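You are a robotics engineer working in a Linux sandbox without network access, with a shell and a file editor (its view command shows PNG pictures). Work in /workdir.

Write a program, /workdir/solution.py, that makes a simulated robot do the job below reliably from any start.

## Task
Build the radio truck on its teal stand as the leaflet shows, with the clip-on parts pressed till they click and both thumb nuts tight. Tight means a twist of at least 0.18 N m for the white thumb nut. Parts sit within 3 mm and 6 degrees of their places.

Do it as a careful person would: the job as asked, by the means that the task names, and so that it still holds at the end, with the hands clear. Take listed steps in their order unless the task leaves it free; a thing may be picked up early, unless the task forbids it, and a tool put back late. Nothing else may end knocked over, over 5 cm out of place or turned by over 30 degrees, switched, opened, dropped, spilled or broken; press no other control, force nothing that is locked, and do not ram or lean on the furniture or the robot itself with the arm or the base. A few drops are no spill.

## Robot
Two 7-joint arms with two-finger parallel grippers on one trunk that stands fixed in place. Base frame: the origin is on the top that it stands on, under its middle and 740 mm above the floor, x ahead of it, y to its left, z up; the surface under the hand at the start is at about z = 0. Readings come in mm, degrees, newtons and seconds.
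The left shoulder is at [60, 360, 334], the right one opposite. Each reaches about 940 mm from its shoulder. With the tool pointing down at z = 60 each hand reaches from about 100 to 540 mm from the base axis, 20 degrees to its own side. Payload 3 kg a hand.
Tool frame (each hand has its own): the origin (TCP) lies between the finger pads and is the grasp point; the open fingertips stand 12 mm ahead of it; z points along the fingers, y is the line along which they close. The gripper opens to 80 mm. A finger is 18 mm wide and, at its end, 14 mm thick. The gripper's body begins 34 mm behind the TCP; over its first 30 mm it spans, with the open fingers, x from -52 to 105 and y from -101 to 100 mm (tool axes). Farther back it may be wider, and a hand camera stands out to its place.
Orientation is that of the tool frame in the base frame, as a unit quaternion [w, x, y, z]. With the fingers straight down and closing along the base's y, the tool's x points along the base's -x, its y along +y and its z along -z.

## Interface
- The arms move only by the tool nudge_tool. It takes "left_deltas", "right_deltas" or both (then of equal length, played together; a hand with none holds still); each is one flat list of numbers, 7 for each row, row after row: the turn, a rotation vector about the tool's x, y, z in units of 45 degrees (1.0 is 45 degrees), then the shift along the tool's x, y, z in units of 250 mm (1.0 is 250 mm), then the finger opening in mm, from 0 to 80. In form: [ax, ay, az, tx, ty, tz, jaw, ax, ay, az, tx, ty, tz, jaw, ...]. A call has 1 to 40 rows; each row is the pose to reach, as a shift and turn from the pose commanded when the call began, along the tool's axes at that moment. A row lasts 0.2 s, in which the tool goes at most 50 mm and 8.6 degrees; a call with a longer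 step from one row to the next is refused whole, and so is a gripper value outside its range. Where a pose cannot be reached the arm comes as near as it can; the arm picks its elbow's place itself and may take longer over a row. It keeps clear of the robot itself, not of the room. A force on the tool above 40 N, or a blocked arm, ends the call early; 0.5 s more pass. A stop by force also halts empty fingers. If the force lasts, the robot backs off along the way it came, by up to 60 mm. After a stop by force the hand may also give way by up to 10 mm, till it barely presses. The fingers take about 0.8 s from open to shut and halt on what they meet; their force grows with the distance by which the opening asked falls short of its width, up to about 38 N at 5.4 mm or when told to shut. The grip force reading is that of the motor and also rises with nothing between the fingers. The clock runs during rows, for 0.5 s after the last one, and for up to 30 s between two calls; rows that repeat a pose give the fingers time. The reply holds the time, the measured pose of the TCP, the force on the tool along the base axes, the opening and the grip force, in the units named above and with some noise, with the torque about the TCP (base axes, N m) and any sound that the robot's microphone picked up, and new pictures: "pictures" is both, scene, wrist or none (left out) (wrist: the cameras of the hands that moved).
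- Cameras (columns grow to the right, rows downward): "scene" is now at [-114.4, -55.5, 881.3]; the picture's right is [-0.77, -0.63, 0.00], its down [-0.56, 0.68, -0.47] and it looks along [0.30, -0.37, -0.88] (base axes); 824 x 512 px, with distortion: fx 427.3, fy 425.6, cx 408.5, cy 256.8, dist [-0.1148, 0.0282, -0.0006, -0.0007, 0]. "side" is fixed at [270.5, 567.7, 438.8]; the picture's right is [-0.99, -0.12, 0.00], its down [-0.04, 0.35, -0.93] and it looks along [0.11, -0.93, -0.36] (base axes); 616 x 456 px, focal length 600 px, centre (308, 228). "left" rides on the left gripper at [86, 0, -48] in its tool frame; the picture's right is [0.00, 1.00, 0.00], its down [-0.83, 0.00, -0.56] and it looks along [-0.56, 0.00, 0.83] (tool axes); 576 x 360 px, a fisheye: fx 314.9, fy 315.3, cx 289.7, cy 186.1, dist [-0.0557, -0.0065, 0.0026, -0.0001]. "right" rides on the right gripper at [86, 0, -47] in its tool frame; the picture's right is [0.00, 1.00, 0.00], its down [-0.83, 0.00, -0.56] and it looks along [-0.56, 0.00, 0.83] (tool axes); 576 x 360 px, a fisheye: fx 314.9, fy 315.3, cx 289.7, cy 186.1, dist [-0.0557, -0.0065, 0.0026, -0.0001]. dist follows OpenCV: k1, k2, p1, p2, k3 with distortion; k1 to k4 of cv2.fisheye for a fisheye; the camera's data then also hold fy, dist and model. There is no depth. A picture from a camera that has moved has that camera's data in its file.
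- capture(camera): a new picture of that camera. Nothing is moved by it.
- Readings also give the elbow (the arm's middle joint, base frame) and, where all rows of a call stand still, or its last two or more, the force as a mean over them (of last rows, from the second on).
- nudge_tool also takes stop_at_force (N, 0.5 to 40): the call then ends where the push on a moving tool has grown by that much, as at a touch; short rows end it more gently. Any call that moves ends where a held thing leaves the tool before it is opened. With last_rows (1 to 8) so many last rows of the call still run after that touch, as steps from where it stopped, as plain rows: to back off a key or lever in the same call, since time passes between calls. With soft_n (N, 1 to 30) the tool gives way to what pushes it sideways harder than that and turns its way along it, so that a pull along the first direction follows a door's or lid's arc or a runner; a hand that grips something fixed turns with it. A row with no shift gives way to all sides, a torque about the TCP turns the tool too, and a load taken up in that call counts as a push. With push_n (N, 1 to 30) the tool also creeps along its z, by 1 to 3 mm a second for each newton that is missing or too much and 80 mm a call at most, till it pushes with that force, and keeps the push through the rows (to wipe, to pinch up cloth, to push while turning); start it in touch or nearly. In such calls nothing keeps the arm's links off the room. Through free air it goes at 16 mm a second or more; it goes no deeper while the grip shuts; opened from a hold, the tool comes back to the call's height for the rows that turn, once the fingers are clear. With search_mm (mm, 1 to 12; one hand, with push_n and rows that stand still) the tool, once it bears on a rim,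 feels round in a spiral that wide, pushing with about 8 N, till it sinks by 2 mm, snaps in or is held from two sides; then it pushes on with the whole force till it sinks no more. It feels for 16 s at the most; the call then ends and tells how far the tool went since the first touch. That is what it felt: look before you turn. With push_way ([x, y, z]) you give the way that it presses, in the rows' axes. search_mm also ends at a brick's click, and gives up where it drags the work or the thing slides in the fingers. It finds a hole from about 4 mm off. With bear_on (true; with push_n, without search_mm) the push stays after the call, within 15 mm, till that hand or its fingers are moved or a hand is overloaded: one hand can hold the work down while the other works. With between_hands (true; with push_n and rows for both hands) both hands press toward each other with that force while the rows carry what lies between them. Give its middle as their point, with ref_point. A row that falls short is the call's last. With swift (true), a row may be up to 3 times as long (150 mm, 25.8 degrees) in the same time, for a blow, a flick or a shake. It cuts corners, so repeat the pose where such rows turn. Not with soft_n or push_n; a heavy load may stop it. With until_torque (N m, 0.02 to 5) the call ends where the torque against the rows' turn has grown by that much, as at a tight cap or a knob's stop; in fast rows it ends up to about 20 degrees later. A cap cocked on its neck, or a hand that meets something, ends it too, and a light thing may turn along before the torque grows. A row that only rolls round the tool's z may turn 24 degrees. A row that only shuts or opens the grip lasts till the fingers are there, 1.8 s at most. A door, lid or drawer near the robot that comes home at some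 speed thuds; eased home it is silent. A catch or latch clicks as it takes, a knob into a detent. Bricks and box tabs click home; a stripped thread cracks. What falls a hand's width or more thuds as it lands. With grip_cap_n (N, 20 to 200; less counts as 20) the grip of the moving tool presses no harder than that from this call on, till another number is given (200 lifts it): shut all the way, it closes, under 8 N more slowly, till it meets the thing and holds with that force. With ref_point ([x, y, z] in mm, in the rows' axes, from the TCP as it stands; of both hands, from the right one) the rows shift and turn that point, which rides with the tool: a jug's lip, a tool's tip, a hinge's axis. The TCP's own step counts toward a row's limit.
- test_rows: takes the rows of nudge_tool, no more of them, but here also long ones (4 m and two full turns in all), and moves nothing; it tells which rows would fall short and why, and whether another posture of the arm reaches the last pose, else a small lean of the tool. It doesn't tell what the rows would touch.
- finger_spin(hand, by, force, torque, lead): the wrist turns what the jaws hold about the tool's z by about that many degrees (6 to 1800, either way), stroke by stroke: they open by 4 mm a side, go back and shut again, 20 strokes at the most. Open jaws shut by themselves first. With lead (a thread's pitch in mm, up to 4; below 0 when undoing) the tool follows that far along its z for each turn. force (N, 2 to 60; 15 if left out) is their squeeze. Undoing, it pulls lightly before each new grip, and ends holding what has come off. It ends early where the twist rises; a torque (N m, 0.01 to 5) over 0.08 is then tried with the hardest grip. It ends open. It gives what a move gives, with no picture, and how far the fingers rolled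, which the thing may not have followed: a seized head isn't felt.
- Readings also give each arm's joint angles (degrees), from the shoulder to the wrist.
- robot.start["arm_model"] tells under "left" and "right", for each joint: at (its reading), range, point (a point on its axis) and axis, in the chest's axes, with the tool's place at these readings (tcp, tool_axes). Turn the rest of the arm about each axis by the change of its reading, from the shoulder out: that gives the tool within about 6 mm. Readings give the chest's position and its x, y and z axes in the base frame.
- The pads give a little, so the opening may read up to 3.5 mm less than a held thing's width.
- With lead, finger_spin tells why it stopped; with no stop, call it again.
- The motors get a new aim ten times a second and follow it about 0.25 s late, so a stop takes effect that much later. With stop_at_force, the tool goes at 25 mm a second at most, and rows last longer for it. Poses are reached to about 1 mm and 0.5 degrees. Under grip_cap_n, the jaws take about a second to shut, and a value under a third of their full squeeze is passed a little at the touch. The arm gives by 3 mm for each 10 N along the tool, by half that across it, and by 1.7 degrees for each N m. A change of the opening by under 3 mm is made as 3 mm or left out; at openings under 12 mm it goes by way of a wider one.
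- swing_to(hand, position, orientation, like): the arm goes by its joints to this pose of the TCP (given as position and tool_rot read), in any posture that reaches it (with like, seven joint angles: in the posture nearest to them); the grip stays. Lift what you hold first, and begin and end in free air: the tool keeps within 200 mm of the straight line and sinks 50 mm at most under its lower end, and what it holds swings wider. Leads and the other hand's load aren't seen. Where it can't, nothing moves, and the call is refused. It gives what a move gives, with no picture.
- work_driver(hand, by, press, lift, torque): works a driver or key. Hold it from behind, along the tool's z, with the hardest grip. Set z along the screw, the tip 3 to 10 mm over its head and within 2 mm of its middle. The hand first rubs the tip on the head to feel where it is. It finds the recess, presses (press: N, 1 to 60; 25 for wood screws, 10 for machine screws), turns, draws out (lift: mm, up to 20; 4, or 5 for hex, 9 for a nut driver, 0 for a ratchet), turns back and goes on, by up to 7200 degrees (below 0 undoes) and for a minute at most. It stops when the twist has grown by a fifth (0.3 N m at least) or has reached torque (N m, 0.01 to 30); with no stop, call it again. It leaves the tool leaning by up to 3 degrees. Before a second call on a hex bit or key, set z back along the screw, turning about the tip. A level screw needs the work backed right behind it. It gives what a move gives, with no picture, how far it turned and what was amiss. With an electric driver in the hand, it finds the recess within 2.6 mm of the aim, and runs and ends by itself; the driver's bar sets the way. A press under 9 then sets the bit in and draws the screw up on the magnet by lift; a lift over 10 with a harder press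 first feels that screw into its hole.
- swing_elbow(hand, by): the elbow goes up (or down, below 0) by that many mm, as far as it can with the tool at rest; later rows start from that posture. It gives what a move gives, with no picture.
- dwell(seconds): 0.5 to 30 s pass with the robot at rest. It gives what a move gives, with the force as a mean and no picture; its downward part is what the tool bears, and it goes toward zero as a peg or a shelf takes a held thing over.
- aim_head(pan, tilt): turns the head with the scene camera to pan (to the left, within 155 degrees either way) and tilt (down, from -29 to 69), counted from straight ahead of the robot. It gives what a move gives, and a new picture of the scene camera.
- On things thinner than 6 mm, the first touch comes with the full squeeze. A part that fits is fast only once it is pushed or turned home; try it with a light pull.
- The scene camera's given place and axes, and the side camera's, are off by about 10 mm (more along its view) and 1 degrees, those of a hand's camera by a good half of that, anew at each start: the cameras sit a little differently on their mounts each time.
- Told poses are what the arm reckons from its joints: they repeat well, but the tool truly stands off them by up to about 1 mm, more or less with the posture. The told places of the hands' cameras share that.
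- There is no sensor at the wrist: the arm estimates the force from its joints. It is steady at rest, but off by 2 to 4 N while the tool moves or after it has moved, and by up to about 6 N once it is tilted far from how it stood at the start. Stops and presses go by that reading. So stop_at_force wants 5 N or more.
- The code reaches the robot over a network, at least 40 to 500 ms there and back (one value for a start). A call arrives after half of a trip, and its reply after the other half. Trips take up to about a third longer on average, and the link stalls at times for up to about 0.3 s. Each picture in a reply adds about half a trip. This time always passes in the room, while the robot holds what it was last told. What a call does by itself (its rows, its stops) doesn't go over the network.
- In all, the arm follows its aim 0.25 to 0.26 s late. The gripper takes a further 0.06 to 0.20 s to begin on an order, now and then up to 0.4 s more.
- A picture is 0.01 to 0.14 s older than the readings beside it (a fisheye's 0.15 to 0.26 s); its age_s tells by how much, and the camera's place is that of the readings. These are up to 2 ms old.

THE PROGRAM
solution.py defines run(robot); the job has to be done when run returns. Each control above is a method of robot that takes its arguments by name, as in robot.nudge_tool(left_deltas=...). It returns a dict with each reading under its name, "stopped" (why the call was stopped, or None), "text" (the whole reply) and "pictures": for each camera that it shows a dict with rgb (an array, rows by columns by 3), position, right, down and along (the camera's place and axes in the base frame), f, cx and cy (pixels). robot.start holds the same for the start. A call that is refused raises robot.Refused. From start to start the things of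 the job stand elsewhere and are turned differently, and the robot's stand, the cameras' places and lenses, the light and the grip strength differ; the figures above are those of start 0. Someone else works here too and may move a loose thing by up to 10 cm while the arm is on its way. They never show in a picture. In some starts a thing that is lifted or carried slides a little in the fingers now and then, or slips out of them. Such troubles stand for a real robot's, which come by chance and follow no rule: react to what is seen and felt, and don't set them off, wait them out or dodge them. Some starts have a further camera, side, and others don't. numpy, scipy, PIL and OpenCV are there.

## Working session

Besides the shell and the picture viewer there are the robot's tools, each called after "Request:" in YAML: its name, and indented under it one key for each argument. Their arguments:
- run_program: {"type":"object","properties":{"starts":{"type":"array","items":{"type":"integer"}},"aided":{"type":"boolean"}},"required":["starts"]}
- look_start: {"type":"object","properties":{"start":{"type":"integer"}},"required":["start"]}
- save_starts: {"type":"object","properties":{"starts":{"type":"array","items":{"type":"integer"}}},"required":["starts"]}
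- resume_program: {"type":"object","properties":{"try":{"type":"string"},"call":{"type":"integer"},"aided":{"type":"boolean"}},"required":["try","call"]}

Start 0 reads:
clock: 0.0
left_position: [549.9, -104.4, 319.3]
left_tool_rot: [0.0, -0.001, 1.0, 0.001]
left_contact_force: [0.0, 0.0, 0.0]
left_moment: [0.0, 0.0, 0.0]
left_gripper_width: 79.9
left_grasp_force: 0.1
left_joint angles: [40.2, 23.2, 4.0, 88.6, -1.7, 68.3, 44.6]
left_elbow: [208.8, 227.0, 592.0]
right_position: [444.9, -500.7, 360.4]
right_tool_rot: [0.0, -0.001, 1.0, 0.0]
right_contact_force: [0.0, 0.0, 0.0]
right_moment: [0.0, 0.0, 0.0]
right_gripper_width: 79.9
right_grasp_force: 0.0
right_joint angles: [-20.3, -25.4, 0.2, 140.4, 0.0, 65.0, -20.2]
right_elbow: [2.7, -339.0, 655.0]
chest position: [0.1, -0.0, 334.1]
chest axes: [[1.0, 0.0004, 0.0], [-0.0004, 1.0, 0.0], [0.0, 0.0, 1.0]]
head pan, tilt: [-50.6, 61.7]
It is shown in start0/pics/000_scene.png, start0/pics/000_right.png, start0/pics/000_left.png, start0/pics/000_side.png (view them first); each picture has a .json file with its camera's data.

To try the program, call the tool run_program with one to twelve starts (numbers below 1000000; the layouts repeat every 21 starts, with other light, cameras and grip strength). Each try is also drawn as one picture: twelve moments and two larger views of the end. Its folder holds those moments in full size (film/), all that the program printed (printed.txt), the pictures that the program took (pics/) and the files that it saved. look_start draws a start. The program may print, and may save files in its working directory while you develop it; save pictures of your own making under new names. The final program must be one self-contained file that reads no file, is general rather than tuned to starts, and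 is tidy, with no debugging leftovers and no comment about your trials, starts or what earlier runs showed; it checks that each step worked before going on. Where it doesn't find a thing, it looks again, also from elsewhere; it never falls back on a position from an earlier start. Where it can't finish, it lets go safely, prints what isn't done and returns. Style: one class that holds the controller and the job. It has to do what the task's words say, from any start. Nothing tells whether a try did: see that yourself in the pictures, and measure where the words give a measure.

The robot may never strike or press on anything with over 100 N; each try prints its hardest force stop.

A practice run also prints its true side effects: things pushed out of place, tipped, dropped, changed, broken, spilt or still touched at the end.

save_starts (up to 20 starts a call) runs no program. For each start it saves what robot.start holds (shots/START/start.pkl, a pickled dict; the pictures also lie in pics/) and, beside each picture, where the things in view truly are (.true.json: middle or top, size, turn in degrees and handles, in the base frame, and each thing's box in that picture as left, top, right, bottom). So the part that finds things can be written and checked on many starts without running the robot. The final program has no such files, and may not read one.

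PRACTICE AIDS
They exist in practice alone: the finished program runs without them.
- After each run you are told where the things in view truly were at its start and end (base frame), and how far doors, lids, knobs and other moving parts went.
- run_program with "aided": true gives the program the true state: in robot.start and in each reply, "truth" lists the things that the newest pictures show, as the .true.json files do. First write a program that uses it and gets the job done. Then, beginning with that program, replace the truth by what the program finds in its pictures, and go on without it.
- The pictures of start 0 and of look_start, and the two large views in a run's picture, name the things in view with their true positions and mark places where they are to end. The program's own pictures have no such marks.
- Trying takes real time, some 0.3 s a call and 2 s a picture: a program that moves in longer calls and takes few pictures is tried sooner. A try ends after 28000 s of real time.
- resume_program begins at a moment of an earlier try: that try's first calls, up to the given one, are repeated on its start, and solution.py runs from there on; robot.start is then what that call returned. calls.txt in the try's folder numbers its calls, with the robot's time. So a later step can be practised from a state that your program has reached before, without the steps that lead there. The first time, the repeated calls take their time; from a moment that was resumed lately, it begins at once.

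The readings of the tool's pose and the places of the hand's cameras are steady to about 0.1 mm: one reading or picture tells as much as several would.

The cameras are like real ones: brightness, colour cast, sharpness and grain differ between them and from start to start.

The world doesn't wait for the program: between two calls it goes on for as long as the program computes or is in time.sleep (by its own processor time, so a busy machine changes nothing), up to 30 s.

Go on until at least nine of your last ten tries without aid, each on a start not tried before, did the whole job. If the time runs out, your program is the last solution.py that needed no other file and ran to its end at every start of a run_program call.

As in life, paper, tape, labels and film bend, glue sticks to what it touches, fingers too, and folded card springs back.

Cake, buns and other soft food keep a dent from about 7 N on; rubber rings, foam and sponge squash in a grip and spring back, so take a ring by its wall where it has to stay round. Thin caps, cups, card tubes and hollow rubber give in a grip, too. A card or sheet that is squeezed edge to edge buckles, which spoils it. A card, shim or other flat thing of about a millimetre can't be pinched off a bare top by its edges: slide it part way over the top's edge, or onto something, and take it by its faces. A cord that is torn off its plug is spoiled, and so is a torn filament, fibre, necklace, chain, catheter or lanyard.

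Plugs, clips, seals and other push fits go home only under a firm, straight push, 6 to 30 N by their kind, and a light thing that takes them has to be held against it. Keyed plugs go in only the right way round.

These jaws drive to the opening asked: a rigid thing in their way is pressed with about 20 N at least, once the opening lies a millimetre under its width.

```bash
cd /workdir; ls -laR . | head -100; nproc; free -g; python3 -V
```

```text
.:
total 16
drwxr-xr-x  4 agent agent 4096 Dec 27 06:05 .
drwxr-xr-x 22 root  root  4096 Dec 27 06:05 ..
drwxr-xr-x  2 agent agent 4096 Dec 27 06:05 pics
drwxr-xr-x  3 agent agent 4096 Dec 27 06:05 start0

./pics:
total 8
drwxr-xr-x 2 agent agent 4096 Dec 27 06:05 .
drwxr-xr-x 4 agent agent 4096 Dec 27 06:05 ..

./start0:
total 12
drwxr-xr-x 3 agent agent 4096 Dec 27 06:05 .
drwxr-xr-x 4 agent agent 4096 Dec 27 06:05 ..
drwxr-xr-x 2 agent agent 4096 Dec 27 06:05 pics

./start0/pics:
total 1628
drwxr-xr-x 2 agent agent   4096 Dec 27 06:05 .
drwxr-xr-x 3 agent agent   4096 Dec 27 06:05 ..
-rw-r--r-- 1 agent agent    271 Jan  1  1970 000_left.json
-rw-r--r-- 1 agent agent 328794 Jan  1  1970 000_left.png
-rw-r--r-- 1 agent agent    271 Jan  1  1970 000_right.json
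-rw-r--r-- 1 agent agent 305428 Jan  1  1970 000_right.png
-rw-r--r-- 1 agent agent    276 Jan  1  1970 000_scene.json
-rw-r--r-- 1 agent agent 589140 Jan  1  1970 000_scene.png
-rw-r--r-- 1 agent agent    196 Jan  1  1970 000_side.json
-rw-r--r-- 1 agent agent 411629 Jan  1  1970 000_side.png
2
               total        used        free      shared  buff/cache   available
Mem:               3           0           3           0           0           3
Swap:              0           0           0
Python 3.13.15
```

View /workdir/start0/pics/000_scene.png

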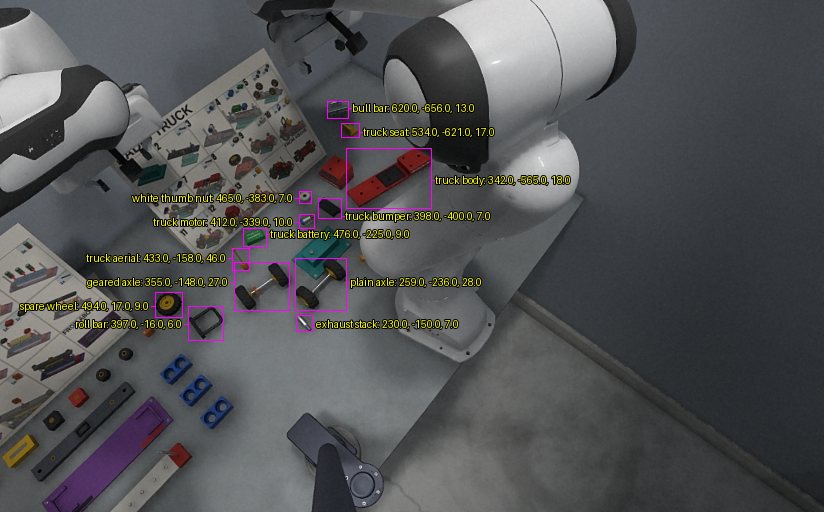

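View /workdir/start0/pics/000_right.png

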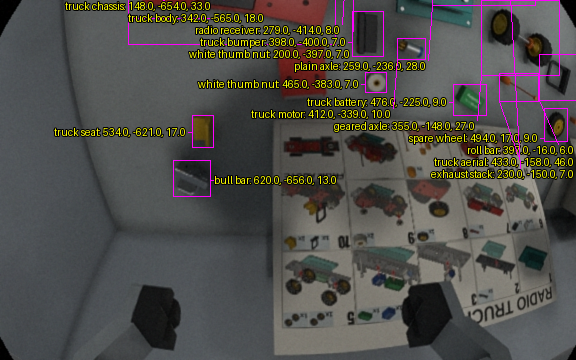

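View /workdir/start0/pics/000_left.png

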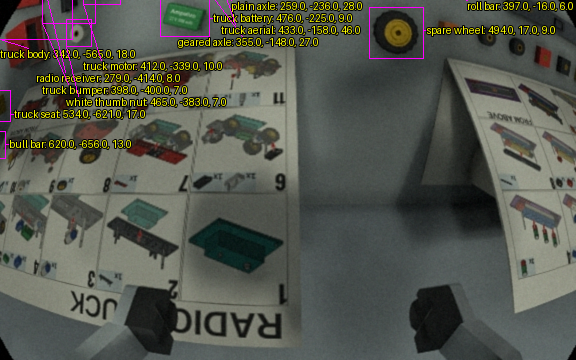

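View /workdir/start0/pics/000_side.png

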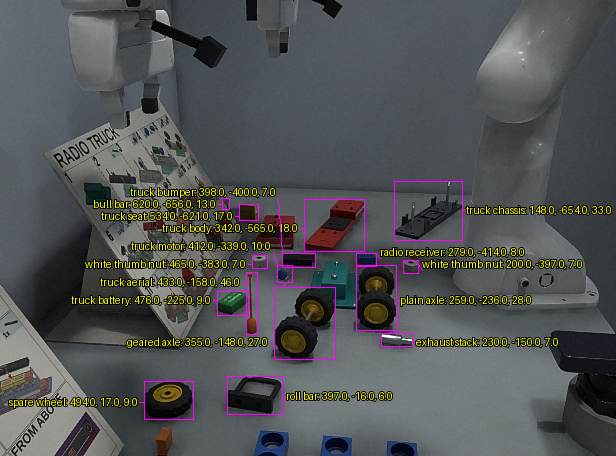

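Request:
save_starts:
  starts: [0,1,2,3,4,5,6,7,8,9,10,11,12,13,14,15,16,17,18,19]

```text
shots/0: start.pkl, pics/000_scene.true.json, pics/000_right.true.json, pics/000_left.true.json, pics/000_side.true.json
shots/1: start.pkl, pics/000_scene.true.json, pics/000_right.true.json, pics/000_left.true.json, pics/000_side.true.json
shots/2: start.pkl, pics/000_scene.true.json, pics/000_right.true.json, pics/000_left.true.json, pics/000_side.true.json
shots/3: start.pkl, pics/000_scene.true.json, pics/000_right.true.json, pics/000_left.true.json, pics/000_side.true.json
shots/4: start.pkl, pics/000_scene.true.json, pics/000_right.true.json, pics/000_left.true.json, pics/000_side.true.json
shots/5: start.pkl, pics/000_scene.true.json, pics/000_right.true.json, pics/000_left.true.json, pics/000_side.true.json
shots/6: start.pkl, pics/000_scene.true.json, pics/000_right.true.json, pics/000_left.true.json, pics/000_side.true.json
shots/7: start.pkl, pics/000_scene.true.json, pics/000_right.true.json, pics/000_left.true.json, pics/000_side.true.json
shots/8: start.pkl, pics/000_scene.true.json, pics/000_right.true.json, pics/000_left.true.json, pics/000_side.true.json
shots/9: start.pkl, pics/000_scene.true.json, pics/000_right.true.json, pics/000_left.true.json, pics/000_side.true.json
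shots/10: start.pkl, pics/000_scene.true.json, pics/000_right.true.json, pics/000_left.true.json, pics/000_side.true.json
shots/11: start.pkl, pics/000_scene.true.json, pics/000_right.true.json, pics/000_left.true.json, pics/000_side.true.json
shots/12: start.pkl, pics/000_scene.true.json, pics/000_right.true.json, pics/000_left.true.json, pics/000_side.true.json
shots/13: start.pkl, pics/000_scene.true.json, pics/000_right.true.json, pics/000_left.true.json, pics/000_side.true.json
shots/14: start.pkl, pics/000_scene.true.json, pics/000_right.true.json, pics/000_left.true.json, pics/000_side.true.json
shots/15: start.pkl, pics/000_scene.true.json, pics/000_right.true.json, pics/000_left.true.json, pics/000_side.true.json
shots/16: start.pkl, pics/000_scene.true.json, pics/000_right.true.json, pics/000_left.true.json, pics/000_side.true.json
shots/17: start.pkl, pics/000_scene.true.json, pics/000_right.true.json, pics/000_left.true.json, pics/000_side.true.json
shots/18: start.pkl, pics/000_scene.true.json, pics/000_right.true.json, pics/000_left.true.json, pics/000_side.true.json
shots/19: start.pkl, pics/000_scene.true.json, pics/000_right.true.json, pics/000_left.true.json, pics/000_side.true.json
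```

```bash
cd /workdir; cat start0/pics/*.json; pip list 2>/dev/null
```

```text
{"position": [464.2, -105.0, 366.6], "right": [-0.0006, 1.0, 0.0004], "down": [0.8269, 0.0002, 0.5622], "along": [0.5622, 0.0007, -0.8269], "f": 314.9, "cx": 289.7, "cy": 186.1, "fy": 315.3, "dist": [-0.0557, -0.0065, 0.0026, -0.0001], "model": "fisheye", "age_s": 0.193}{"position": [358.6, -500.5, 407.5], "right": [0.0001, 1.0, -0.0013], "down": [0.8269, 0.0007, 0.5624], "along": [0.5624, -0.001, -0.8269], "f": 314.9, "cx": 289.7, "cy": 186.1, "fy": 315.3, "dist": [-0.0557, -0.0065, 0.0026, -0.0001], "model": "fisheye", "age_s": 0.242}{"position": [-114.4, -55.5, 881.3], "right": [-0.7728, -0.6346, 0.0], "down": [-0.559, 0.6808, -0.4733], "along": [0.3004, -0.3658, -0.8809], "f": 427.3, "cx": 408.5, "cy": 256.8, "fy": 425.6, "dist": [-0.1148, 0.0282, -0.0006, -0.0007, 0], "model": "radial", "age_s": 0.089}{"position": [270.5, 567.7, 438.8], "right": [-0.9932, -0.1168, 0.0], "down": [-0.0415, 0.3527, -0.9348], "along": [0.1092, -0.9284, -0.3551], "f": 600.3, "cx": 308.0, "cy": 228.0, "age_s": 0.107}
```

```bash
cd /workdir; ls shots/0/pics; cat shots/0/pics/000_scene.true.json; echo; cat shots/0/pics/000_side.true.json; python3 -c "
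import pickle,pprint
s=pickle.load(open('shots/0/start.pkl','rb'))
for k,v in s.items():
    if k=='pictures':
        for c,p in v.items(): print(c,{a:(b if a!='rgb' else b.shape) for a,b in p.items()})
    else: print(k,':',v)
"; python3 -c "
import cv2,scipy,numpy,PIL;print(cv2.__version__,scipy.__version__,numpy.__version__,PIL.__version__)"; python3 -c "help('modules')" 2>/dev/null | head -90; which gcc g++ cc clang
```

```text
000_left.json
000_left.png
000_left.true.json
000_right.json
000_right.png
000_right.true.json
000_scene.json
000_scene.png
000_scene.true.json
000_side.json
000_side.png
000_side.true.json
{"time_s": 0.0, "things": [{"name": "truck chassis", "centre": [148.0, -654.0, 33.0], "size": [236.0, 52.0, 65.0], "yaw": 62.0, "tilt": 0, "foot_top_z": [0.0, 65.0]}, {"name": "truck battery", "centre": [476.0, -225.0, 9.0], "size": [46.0, 27.0, 17.0], "yaw": 69.0, "tilt": 0, "foot_top_z": [0.0, 17.0], "box": [243, 228, 266, 246]}, {"name": "plain axle", "centre": [259.0, -236.0, 28.0], "size": [56.0, 108.0, 55.0], "yaw": 0.0, "tilt": 24, "foot_top_z": [-8.0, 65.0], "box": [295, 258, 346, 310]}, {"name": "geared axle", "centre": [355.0, -148.0, 27.0], "size": [56.0, 108.0, 55.0], "yaw": -10.0, "tilt": 0, "foot_top_z": [0.0, 55.0], "box": [234, 262, 289, 310]}, {"name": "truck body", "centre": [342.0, -565.0, 18.0], "size": [230.0, 56.0, 36.0], "yaw": -103.0, "tilt": 0, "foot_top_z": [0.0, 36.0], "box": [346, 148, 431, 208]}, {"name": "spare wheel", "centre": [494.0, 17.0, 9.0], "size": [54.0, 54.0, 18.0], "yaw": 78.0, "tilt": 0, "foot_top_z": [0.0, 18.0], "box": [155, 292, 182, 317]}, {"name": "truck motor", "centre": [412.0, -339.0, 10.0], "size": [18.0, 33.0, 20.0], "yaw": 166.0, "tilt": 0, "foot_top_z": [0.0, 20.0], "box": [299, 214, 314, 228]}, {"name":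 "radio receiver", "centre": [279.0, -414.0, 8.0], "size": [22.0, 32.0, 16.0], "yaw": -80.0, "tilt": 0, "foot_top_z": [0.0, 16.0]}, {"name": "truck bumper", "centre": [398.0, -400.0, 7.0], "size": [25.0, 58.0, 13.0], "yaw": 92.0, "tilt": 0, "foot_top_z": [0.0, 13.0], "box": [318, 198, 341, 218]}, {"name": "bull bar", "centre": [620.0, -656.0, 13.0], "size": [25.0, 58.0, 39.0], "yaw": -31.0, "tilt": 90, "foot_top_z": [0.0, 25.0], "box": [327, 101, 348, 118]}, {"name": "white thumb nut", "centre": [200.0, -397.0, 7.0], "size": [26.0, 26.0, 14.0], "yaw": 59.0, "tilt": 0, "foot_top_z": [0.0, 14.0]}, {"name": "white thumb nut", "centre": [465.0, -383.0, 7.0], "size": [26.0, 26.0, 14.0], "yaw": -6.0, "tilt": 0, "foot_top_z": [0.0, 14.0], "box": [299, 191, 311, 203]}, {"name": "truck seat", "centre": [534.0, -621.0, 17.0], "size": [28.0, 34.0, 33.0], "yaw": -95.0, "tilt": 0, "foot_top_z": [0.0, 33.0], "box": [341, 123, 359, 137]}, {"name": "roll bar", "centre": [397.0, -16.0, 6.0], "size": [18.0, 54.0, 60.0], "yaw": -97.0, "tilt": 97, "foot_top_z": [-6.0, 19.0], "box": [188, 306, 223, 340]}, {"name": "truck aerial", "centre": [433.0, -158.0, 46.0], "size": [14.0, 14.0, 92.0], "yaw": -67.0, "tilt": 0, "foot_top_z": [0.0, 92.0], "box": [232, 248, 249, 270]}, {"name": "exhaust stack", "centre": [230.0, -150.0, 7.0], "size": [14.0, 14.0, 42.0], "yaw": 173.0, "tilt": 90, "foot_top_z": [0.0, 14.0], "box": [296, 315, 312, 331]}]}
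{"time_s": 0.0, "things": [{"name": "truck chassis", "centre": [148.0, -654.0, 33.0], "size": [236.0, 52.0, 65.0], "yaw": 62.0, "tilt": 0, "foot_top_z": [0.0, 65.0], "box": [394, 181, 462, 240]}, {"name": "truck battery", "centre": [476.0, -225.0, 9.0], "size": [46.0, 27.0, 17.0], "yaw": 69.0, "tilt": 0, "foot_top_z": [0.0, 17.0], "box": [217, 291, 248, 315]}, {"name": "plain axle", "centre": [259.0, -236.0, 28.0], "size": [56.0, 108.0, 55.0], "yaw": 0.0, "tilt": 24, "foot_top_z": [-8.0, 65.0], "box": [356, 265, 396, 330]}, {"name": "geared axle", "centre": [355.0, -148.0, 27.0], "size": [56.0, 108.0, 55.0], "yaw": -10.0, "tilt": 0, "foot_top_z": [0.0, 55.0], "box": [274, 287, 335, 359]}, {"name": "truck body", "centre": [342.0, -565.0, 18.0], "size": [230.0, 56.0, 36.0], "yaw": -103.0, "tilt": 0, "foot_top_z": [0.0, 36.0], "box": [304, 199, 364, 251]}, {"name": "spare wheel", "centre": [494.0, 17.0, 9.0], "size": [54.0, 54.0, 18.0], "yaw": 78.0, "tilt": 0, "foot_top_z": [0.0, 18.0], "box": [144, 381, 193, 419]}, {"name": "truck motor", "centre": [412.0, -339.0, 10.0], "size": [18.0, 33.0, 20.0], "yaw": 166.0, "tilt": 0, "foot_top_z": [0.0, 20.0], "box": [277, 265, 292, 282]}, {"name": "radio receiver", "centre": [279.0, -414.0, 8.0], "size": [22.0, 32.0, 16.0], "yaw": -80.0, "tilt": 0, "foot_top_z": [0.0, 16.0], "box": [356, 253, 376, 266]}, {"name": "truck bumper", "centre": [398.0, -400.0, 7.0], "size": [25.0, 58.0, 13.0], "yaw": 92.0, "tilt": 0, "foot_top_z": [0.0, 13.0], "box": [282, 253, 315, 267]}, {"name": "bull bar", "centre": [620.0, -656.0, 13.0], "size": [25.0, 58.0, 39.0], "yaw": -31.0, "tilt": 90, "foot_top_z": [0.0, 25.0], "box": [222, 198, 229, 209]}, {"name": "white thumb nut", "centre": [200.0, -397.0, 7.0], "size": [26.0, 26.0, 14.0], "yaw": 59.0, "tilt":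 0, "foot_top_z": [0.0, 14.0], "box": [403, 260, 418, 273]}, {"name": "white thumb nut", "centre": [465.0, -383.0, 7.0], "size": [26.0, 26.0, 14.0], "yaw": -6.0, "tilt": 0, "foot_top_z": [0.0, 14.0], "box": [252, 255, 267, 268]}, {"name": "truck seat", "centre": [534.0, -621.0, 17.0], "size": [28.0, 34.0, 33.0], "yaw": -95.0, "tilt": 0, "foot_top_z": [0.0, 33.0], "box": [239, 204, 258, 220]}, {"name": "roll bar", "centre": [397.0, -16.0, 6.0], "size": [18.0, 54.0, 60.0], "yaw": -97.0, "tilt": 97, "foot_top_z": [-6.0, 19.0], "box": [227, 376, 282, 414]}, {"name": "truck aerial", "centre": [433.0, -158.0, 46.0], "size": [14.0, 14.0, 92.0], "yaw": -67.0, "tilt": 0, "foot_top_z": [0.0, 92.0], "box": [246, 272, 257, 334]}, {"name": "exhaust stack", "centre": [230.0, -150.0, 7.0], "size": [14.0, 14.0, 42.0], "yaw": 173.0, "tilt": 90, "foot_top_z": [0.0, 14.0], "box": [381, 333, 412, 346]}]}stopped : None
text : clock: 0.0
left_position: [549.9, -104.4, 319.3]
left_tool_rot: [0.0, -0.001, 1.0, 0.001]
left_contact_force: [0.0, 0.0, 0.0]
left_moment: [0.0, 0.0, 0.0]
left_gripper_width: 79.9
left_grasp_force: 0.1
left_joint angles: [40.2, 23.2, 4.0, 88.6, -1.7, 68.3, 44.6]
left_elbow: [208.8, 227.0, 592.0]
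right_position: [444.9, -500.7, 360.4]
right_tool_rot: [0.0, -0.001, 1.0, 0.0]
right_contact_force: [0.0, 0.0, 0.0]
right_moment: [0.0, 0.0, 0.0]
right_gripper_width: 79.9
right_grasp_force: 0.0
right_joint angles: [-20.3, -25.4, 0.2, 140.4, 0.0, 65.0, -20.2]
right_elbow: [2.7, -339.0, 655.0]
chest position: [0.1, -0.0, 334.1]
chest axes: [[1.0, 0.0004, 0.0], [-0.0004, 1.0, 0.0], [0.0, 0.0, 1.0]]
head pan, tilt: [-50.6, 61.7]
clock : 0.0
left_position : [549.9, -104.4, 319.3]
left_tool_rot : [0.0, -0.001, 1.0, 0.001]
left_contact_force : [0.0, 0.0, 0.0]
left_moment : [0.0, 0.0, 0.0]
left_gripper_width : 79.9
left_grasp_force : 0.1
left_joint angles : [40.2, 23.2, 4.0, 88.6, -1.7, 68.3, 44.6]
left_elbow : [208.8, 227.0, 592.0]
right_position : [444.9, -500.7, 360.4]
right_tool_rot : [0.0, -0.001, 1.0, 0.0]
right_contact_force : [0.0, 0.0, 0.0]
right_moment : [0.0, 0.0, 0.0]
right_gripper_width : 79.9
right_grasp_force : 0.0
right_joint angles : [-20.3, -25.4, 0.2, 140.4, 0.0, 65.0, -20.2]
right_elbow : [2.7, -339.0, 655.0]
chest position : [0.1, -0.0, 334.1]
chest axes : [[1.0, 0.0004, 0.0], [-0.0004, 1.0, 0.0], [0.0, 0.0, 1.0]]
head pan, tilt : [-50.6, 61.7]
scene {'position': array([-114.4,  -55.5,  881.3]), 'right': array([-0.7728, -0.6346,  0.    ]), 'down': array([-0.559 ,  0.6808, -0.4733]), 'along': array([ 0.3004, -0.3658, -0.8809]), 'f': 427.3, 'cx': 408.5, 'cy': 256.8, 'fy': 425.6, 'dist': array([-0.1148,  0.0282, -0.0006, -0.0007,  0.    ]), 'model': 'radial', 'age_s': 0.089, 'rgb': (512, 824, 3)}
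right {'position': array([ 358.6, -500.5,  407.5]), 'right': array([ 1.0e-04,  1.0e+00, -1.3e-03]), 'down': array([8.269e-01, 7.000e-04, 5.624e-01]), 'along': array([ 0.5624, -0.001 , -0.8269]), 'f': 314.9, 'cx': 289.7, 'cy': 186.1, 'fy': 315.3, 'dist': array([-0.0557, -0.0065,  0.0026, -0.0001]), 'model': 'fisheye', 'age_s': 0.242, 'rgb': (360, 576, 3)}
left {'position': array([ 464.2, -105. ,  366.6]), 'right': array([-6.e-04,  1.e+00,  4.e-04]), 'down': array([8.269e-01, 2.000e-04, 5.622e-01]), 'along': array([ 5.622e-01,  7.000e-04, -8.269e-01]), 'f': 314.9, 'cx': 289.7, 'cy': 186.1, 'fy': 315.3, 'dist': array([-0.0557, -0.0065,  0.0026, -0.0001]), 'model': 'fisheye', 'age_s': 0.193, 'rgb': (360, 576, 3)}
side {'position': array([270.5, 567.7, 438.8]), 'right': array([-0.9932, -0.1168,  0.    ]), 'down': array([-0.0415,  0.3527, -0.9348]), 'along': array([ 0.1092, -0.9284, -0.3551]), 'f': 600.3, 'cx': 308.0, 'cy': 228.0, 'age_s': 0.107, 'rgb': (456, 616, 3)}
arm_model : {'left': {'at': [40.16, 23.19, 4.01, 88.6, -1.73, 68.33, 44.57], 'range': [[-164.0, 164.0], [-99.0, 99.0], [-164.0, 164.0], [6.0, 174.0], [-164.0, 164.0], [-33.0, 179.0], [-209.0, 119.0]], 'point': [[60.0, 360.0, 0.0], [60.0, 360.0, 0.0], [155.1, 279.8, 290.5], [209.2, 226.6, 258.1], [487.2, -43.0, 192.6], [487.2, -43.0, 192.6], [549.9, -104.6, 85.5]], 'axis': [[0.0, 0.0, -1.0], [0.645, 0.7642, 0.0], [-0.3009, 0.2539, -0.9192], [0.6926, 0.7208, -0.0276], [-0.6628, 0.6509, 0.3702], [0.7008, 0.7133, 0.0005], [0.0004, -0.001, 1.0]], 'slides': [False, False, False, False, False, False, False], 'tcp': [549.9, -104.5, -14.5], 'tool_axes': [[-1.0, -0.0013, 0.0004], [-0.0013, 1.0, 0.001], [-0.0004, 0.001, -1.0]]}, 'right': {'at': [-20.33, -25.4, 0.17, 140.41, 0.04, 65.0, -20.22], 'range': [[-164.0, 164.0], [-99.0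, 99.0], [-164.0, 164.0], [6.0, 174.0], [-164.0, 164.0], [-33.0, 179.0], [-209.0, 119.0]], 'point': [[60.0, -360.0, 0.0], [60.0, -360.0, 0.0], [-67.1, -312.9, 285.5], [2.9, -338.6, 320.9], [362.2, -470.7, 233.3], [362.2, -470.7, 233.3], [444.8, -501.1, 126.3]], 'axis': [[0.0, 0.0, 1.0], [0.3474, 0.9377, 0.0], [-0.4023, 0.149, 0.9033], [0.3448, 0.9387, -0.0013], [0.8505, -0.313, -0.4227], [0.3451, 0.9386, -0.0007], [-0.0003, -0.0006, -1.0]], 'slides': [False, False, False, False, False, False, False], 'tcp': [444.7, -501.2, 26.3], 'tool_axes': [[-1.0, -0.0006, 0.0003], [-0.0006, 1.0, -0.0006], [-0.0003, -0.0006, -1.0]]}}
4.12.0 1.16.1 2.3.5 12.3.0

Please wait a moment while I gather a list of all available modules...

OpenGL              _stat               fcntl               readline
PIL                 _statistics         filecmp             reprlib
__future__          _string             fileinput           resource
__hello__           _strptime           fnmatch             rlcompleter
__phello__          _struct             fractions           robot_link
_abc                _suggestions        fsspec              runpy
_aix_support        _symtable           ftplib              sched
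_android_support    _sysconfig          functools           scipy
_apple_support      _sysconfigdata__linux_x86_64-linux-gnu gc                  secrets
_ast                _testbuffer         genericpath         select
_asyncio            _testcapi           getopt              selectors
_bisect             _testclinic         getpass             shelve
_blake2             _testclinic_limited gettext             shlex
_bz2                _testexternalinspection glfw                shutil
_codecs             _testimportmultiple glob                signal
_codecs_cn          _testinternalcapi   graphlib            site
_codecs_hk          _testlimitedcapi    grp                 smtplib
_codecs_iso2022     _testmultiphase     gzip                socket
_codecs_jp          _testsinglephase    hashlib             socketserver
_codecs_kr          _thread             heapq               sqlite3
_codecs_tw          _threading_local    hmac                sre_compile
_collections        _tokenize           html                sre_constants
_collections_abc    _tracemalloc        http                sre_parse
_colorize           _typing             idlelib             ssl
_compat_pickle      _uuid               imaplib             stat
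_compression        _warnings           importlib           statistics
_contextvars        _weakref            importlib_resources string
_csv                _weakrefset         inspect             stringprep
_ctypes             _xxtestfuzz         io                  struct
_ctypes_test        _zoneinfo           ipaddress           subprocess
_curses             abc                 itertools           symtable
_curses_panel       absl                json                sys
_datetime           antigravity         keyword             sysconfig
_dbm                argparse            linecache           syslog
_decimal            array               locale              tabnanny
_elementtree        ast                 logging             tarfile
_functools          asyncio             lzma                tempfile
_gdbm               atexit              mailbox             termios
_hashlib            base64              marshal             test
_heapq              bdb                 math                textwrap
_imp                binascii            mimetypes           this
_interpchannels     bisect              mmap                threading
_interpqueues       builtins            modulefinder        time
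_interpreters       bz2                 mujoco              timeit
_io                 cProfile            multiprocessing     tkinter
_ios_support        calendar            netrc               token
_json               cmath               ntpath              tokenize
_locale             cmd                 nturl2path          tomllib
_lsprof             code                numbers             trace
_lzma               codecs              numpy               traceback
_markupbase         codeop              opcode              tracemalloc
_md5                collections         operator            tty
_multibytecodec     colorsys            optparse            turtle
_multiprocessing    compileall          os                  turtledemo
_opcode             concurrent          pathlib             types
_opcode_metadata    configparser        pdb                 typing
_operator           contextlib          pickle              typing_extensions
_osx_support        contextvars         pickletools         unicodedata
_pickle             copy                pkgutil             unittest
_posixshmem         copyreg             platform            urllib
_posixsubprocess    csv                 plistlib            uuid
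_py_abc             ctypes              poplib              venv
_pydatetime         curses              posix               warnings
_pydecimal          cv2                 posixpath           wave
_pyio               dataclasses         pprint              weakref
_pylong             datetime            profile             webbrowser
_pyrepl             dbm                 pstats              wsgiref
_queue              decimal             pty                 xml
_random             difflib             pwd                 xmlrpc
_sha1               dis                 py_compile          xxlimited
_sha2               doctest             pyclbr              xxlimited_35
_sha3               email               pydoc               xxsubtype
_signal             encodings           pydoc_data          zipapp
_sitebuiltins       ensurepip           pyexpat             zipfile
_socket             enum                queue               zipimport
_sqlite3            errno               quopri              zipp
_sre                etils               random              zlib
_ssl                faulthandler        re                  zoneinfo

Enter any module name to get more help.  Or, type "modules spam" to search
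for modules whose name or summary contain the string "spam".
which: no gcc in (/usr/local/sbin:/usr/local/bin:/usr/sbin:/usr/bin:/sbin:/bin)
which: no g++ in (/usr/local/sbin:/usr/local/bin:/usr/sbin:/usr/bin:/sbin:/bin)
which: no cc in (/usr/local/sbin:/usr/local/bin:/usr/sbin:/usr/bin:/sbin:/bin)
which: no clang in (/usr/local/sbin:/usr/local/bin:/usr/sbin:/usr/bin:/sbin:/bin)
```

```bash
cd /workdir; python3 -c "
import json,glob
for s in range(20):
    th={}
    for c in ['scene','right','left','side']:
        try: d=json.load(open(f'shots/{s}/pics/000_{c}.true.json'))
        except: continue
        for t in d['things']:
            th[(t['name'],tuple(t['centre']))]=t
    print('start',s, len(th))
    if s<4:
      for k,t in sorted(th.items()): print('   ',t['name'],t['centre'],t['size'],t['yaw'],t['tilt'],t['foot_top_z'],[x for x in t if x not in ('name','centre','size','yaw','tilt','foot_top_z','box')])
"
python3 -c "
import cv2,numpy as np
ims=[cv2.imread(f'/workdir/shots/{s}/pics/000_scene.png') for s in range(6)]
cv2.imwrite('/workdir/m.png',np.vstack([np.hstack(ims[i:i+2]) for i in range(0,6,2)]))
"
```

```text
start 0 16
    bull bar [620.0, -656.0, 13.0] [25.0, 58.0, 39.0] -31.0 90 [0.0, 25.0] []
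    exhaust stack [230.0, -150.0, 7.0] [14.0, 14.0, 42.0] 173.0 90 [0.0, 14.0] []
    geared axle [355.0, -148.0, 27.0] [56.0, 108.0, 55.0] -10.0 0 [0.0, 55.0] []
    plain axle [259.0, -236.0, 28.0] [56.0, 108.0, 55.0] 0.0 24 [-8.0, 65.0] []
    radio receiver [279.0, -414.0, 8.0] [22.0, 32.0, 16.0] -80.0 0 [0.0, 16.0] []
    roll bar [397.0, -16.0, 6.0] [18.0, 54.0, 60.0] -97.0 97 [-6.0, 19.0] []
    spare wheel [494.0, 17.0, 9.0] [54.0, 54.0, 18.0] 78.0 0 [0.0, 18.0] []
    truck aerial [433.0, -158.0, 46.0] [14.0, 14.0, 92.0] -67.0 0 [0.0, 92.0] []
    truck battery [476.0, -225.0, 9.0] [46.0, 27.0, 17.0] 69.0 0 [0.0, 17.0] []
    truck body [342.0, -565.0, 18.0] [230.0, 56.0, 36.0] -103.0 0 [0.0, 36.0] []
    truck bumper [398.0, -400.0, 7.0] [25.0, 58.0, 13.0] 92.0 0 [0.0, 13.0] []
    truck chassis [148.0, -654.0, 33.0] [236.0, 52.0, 65.0] 62.0 0 [0.0, 65.0] []
    truck motor [412.0, -339.0, 10.0] [18.0, 33.0, 20.0] 166.0 0 [0.0, 20.0] []
    truck seat [534.0, -621.0, 17.0] [28.0, 34.0, 33.0] -95.0 0 [0.0, 33.0] []
    white thumb nut [200.0, -397.0, 7.0] [26.0, 26.0, 14.0] 59.0 0 [0.0, 14.0] []
    white thumb nut [465.0, -383.0, 7.0] [26.0, 26.0, 14.0] -6.0 0 [0.0, 14.0] []
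start 1 16
    bull bar [434.0, -66.0, 13.0] [25.0, 58.0, 39.0] -112.0 90 [0.0, 25.0] []
    exhaust stack [295.0, 126.0, 7.0] [14.0, 14.0, 42.0] 124.0 90 [0.0, 14.0] []
    geared axle [359.0, 279.0, 27.0] [56.0, 108.0, 55.0] -130.0 0 [0.0, 55.0] []
    plain axle [124.0, 156.0, 27.0] [56.0, 108.0, 55.0] -150.0 0 [0.0, 55.0] []
    radio receiver [214.0, 17.0, 8.0] [22.0, 32.0, 16.0] 114.0 0 [0.0, 16.0] []
    roll bar [219.0, 302.0, 6.0] [18.0, 54.0, 60.0] 157.0 97 [-6.0, 19.0] []
    spare wheel [403.0, 153.0, 9.0] [54.0, 54.0, 18.0] -148.0 0 [0.0, 18.0] []
    truck aerial [469.0, 158.0, 46.0] [14.0, 14.0, 92.0] -107.0 0 [0.0, 92.0] []
    truck battery [469.0, 296.0, 9.0] [46.0, 27.0, 17.0] -65.0 0 [0.0, 17.0] []
    truck body [342.0, -358.0, 18.0] [230.0, 56.0, 36.0] 83.0 0 [0.0, 36.0] []
    truck bumper [328.0, -166.0, 7.0] [25.0, 58.0, 13.0] -1.0 0 [0.0, 13.0] []
    truck chassis [195.0, -251.0, 33.0] [236.0, 52.0, 65.0] 110.0 0 [0.0, 65.0] []
    truck motor [425.0, 62.0, 10.0] [18.0, 33.0, 20.0] 23.0 0 [0.0, 20.0] []
    truck seat [243.0, -70.0, 17.0] [28.0, 34.0, 33.0] -95.0 0 [0.0, 33.0] []
    white thumb nut [182.0, -33.0, 7.0] [26.0, 26.0, 14.0] -31.0 0 [0.0, 14.0] []
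    white thumb nut [402.0, -2.0, 7.0] [26.0, 26.0, 14.0] 54.0 0 [0.0, 14.0] []
start 2 16
    bull bar [457.0, -266.0, 13.0] [25.0, 58.0, 39.0] -177.0 90 [0.0, 25.0] []
    exhaust stack [276.0, -9.0, 7.0] [14.0, 14.0, 42.0] 168.0 90 [-1.0, 15.0] []
    geared axle [242.0, 260.0, 27.0] [56.0, 108.0, 55.0] 122.0 0 [0.0, 55.0] []
    plain axle [311.0, 117.0, 28.0] [56.0, 108.0, 55.0] -99.0 74 [-6.0, 63.0] []
    radio receiver [398.0, -188.0, 8.0] [22.0, 32.0, 16.0] -156.0 0 [0.0, 16.0] []
    roll bar [449.0, 278.0, 6.0] [18.0, 54.0, 60.0] -80.0 97 [-6.0, 19.0] []
    spare wheel [465.0, 85.0, 9.0] [54.0, 54.0, 18.0] 72.0 0 [0.0, 18.0] []
    truck aerial [363.0, 211.0, 46.0] [14.0, 14.0, 92.0] -54.0 0 [0.0, 92.0] []
    truck battery [526.0, -225.0, 9.0] [46.0, 27.0, 17.0] 148.0 0 [0.0, 17.0] []
    truck body [424.0, -343.0, 18.0] [230.0, 56.0, 36.0] 0.0 0 [0.0, 36.0] []
    truck bumper [458.0, -137.0, 7.0] [25.0, 58.0, 13.0] 147.0 0 [0.0, 13.0] []
    truck chassis [126.0, -189.0, 33.0] [236.0, 52.0, 65.0] 5.0 0 [0.0, 65.0] []
    truck motor [427.0, -35.0, 10.0] [18.0, 33.0, 20.0] 27.0 0 [0.0, 20.0] []
    truck seat [332.0, -238.0, 17.0] [28.0, 34.0, 33.0] 17.0 0 [0.0, 33.0] []
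    white thumb nut [193.0, -30.0, 7.0] [26.0, 26.0, 14.0] 180.0 0 [0.0, 14.0] []
    white thumb nut [461.0, 17.0, 7.0] [26.0, 26.0, 14.0] -81.0 0 [0.0, 14.0] []
start 3 16
    bull bar [422.0, -440.0, 13.0] [25.0, 58.0, 39.0] 18.0 90 [0.0, 25.0] []
    exhaust stack [112.0, -168.0, 7.0] [14.0, 14.0, 42.0] -55.0 90 [0.0, 14.0] []
    geared axle [220.0, 255.0, 27.0] [56.0, 108.0, 55.0] 111.0 0 [0.0, 55.0] []
    plain axle [510.0, 281.0, 27.0] [56.0, 108.0, 55.0] 166.0 0 [0.0, 55.0] []
    radio receiver [471.0, 98.0, 8.0] [22.0, 32.0, 16.0] -148.0 0 [0.0, 16.0] []
    roll bar [452.0, -49.0, 6.0] [18.0, 54.0, 60.0] -119.0 97 [-6.0, 19.0] []
    spare wheel [393.0, 221.0, 9.0] [54.0, 54.0, 18.0] 73.0 0 [0.0, 18.0] []
    truck aerial [359.0, 88.0, 46.0] [14.0, 14.0, 92.0] -95.0 0 [0.0, 92.0] []
    truck battery [454.0, -135.0, 9.0] [46.0, 27.0, 17.0] 172.0 0 [0.0, 17.0] []
    truck body [352.0, -249.0, 18.0] [230.0, 56.0, 36.0] -96.0 0 [0.0, 36.0] []
    truck bumper [488.0, -226.0, 7.0] [25.0, 58.0, 13.0] 163.0 0 [0.0, 13.0] []
    truck chassis [255.0, -206.0, 33.0] [236.0, 52.0, 65.0] 89.0 0 [0.0, 65.0] []
    truck motor [87.0, 35.0, 10.0] [18.0, 33.0, 20.0] -165.0 0 [0.0, 20.0] []
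    truck seat [339.0, -95.0, 17.0] [28.0, 34.0, 33.0] 25.0 0 [0.0, 33.0] []
    white thumb nut [113.0, -71.0, 7.0] [26.0, 26.0, 14.0] -133.0 0 [0.0, 14.0] []
    white thumb nut [388.0, 154.0, 7.0] [26.0, 26.0, 14.0] 152.0 0 [0.0, 14.0] []
start 4 16
start 5 16
start 6 16
start 7 16
start 8 16
start 9 16
start 10 16
start 11 16
start 12 16
start 13 16
start 14 16
start 15 16
start 16 16
start 17 16
start 18 16
start 19 16
```

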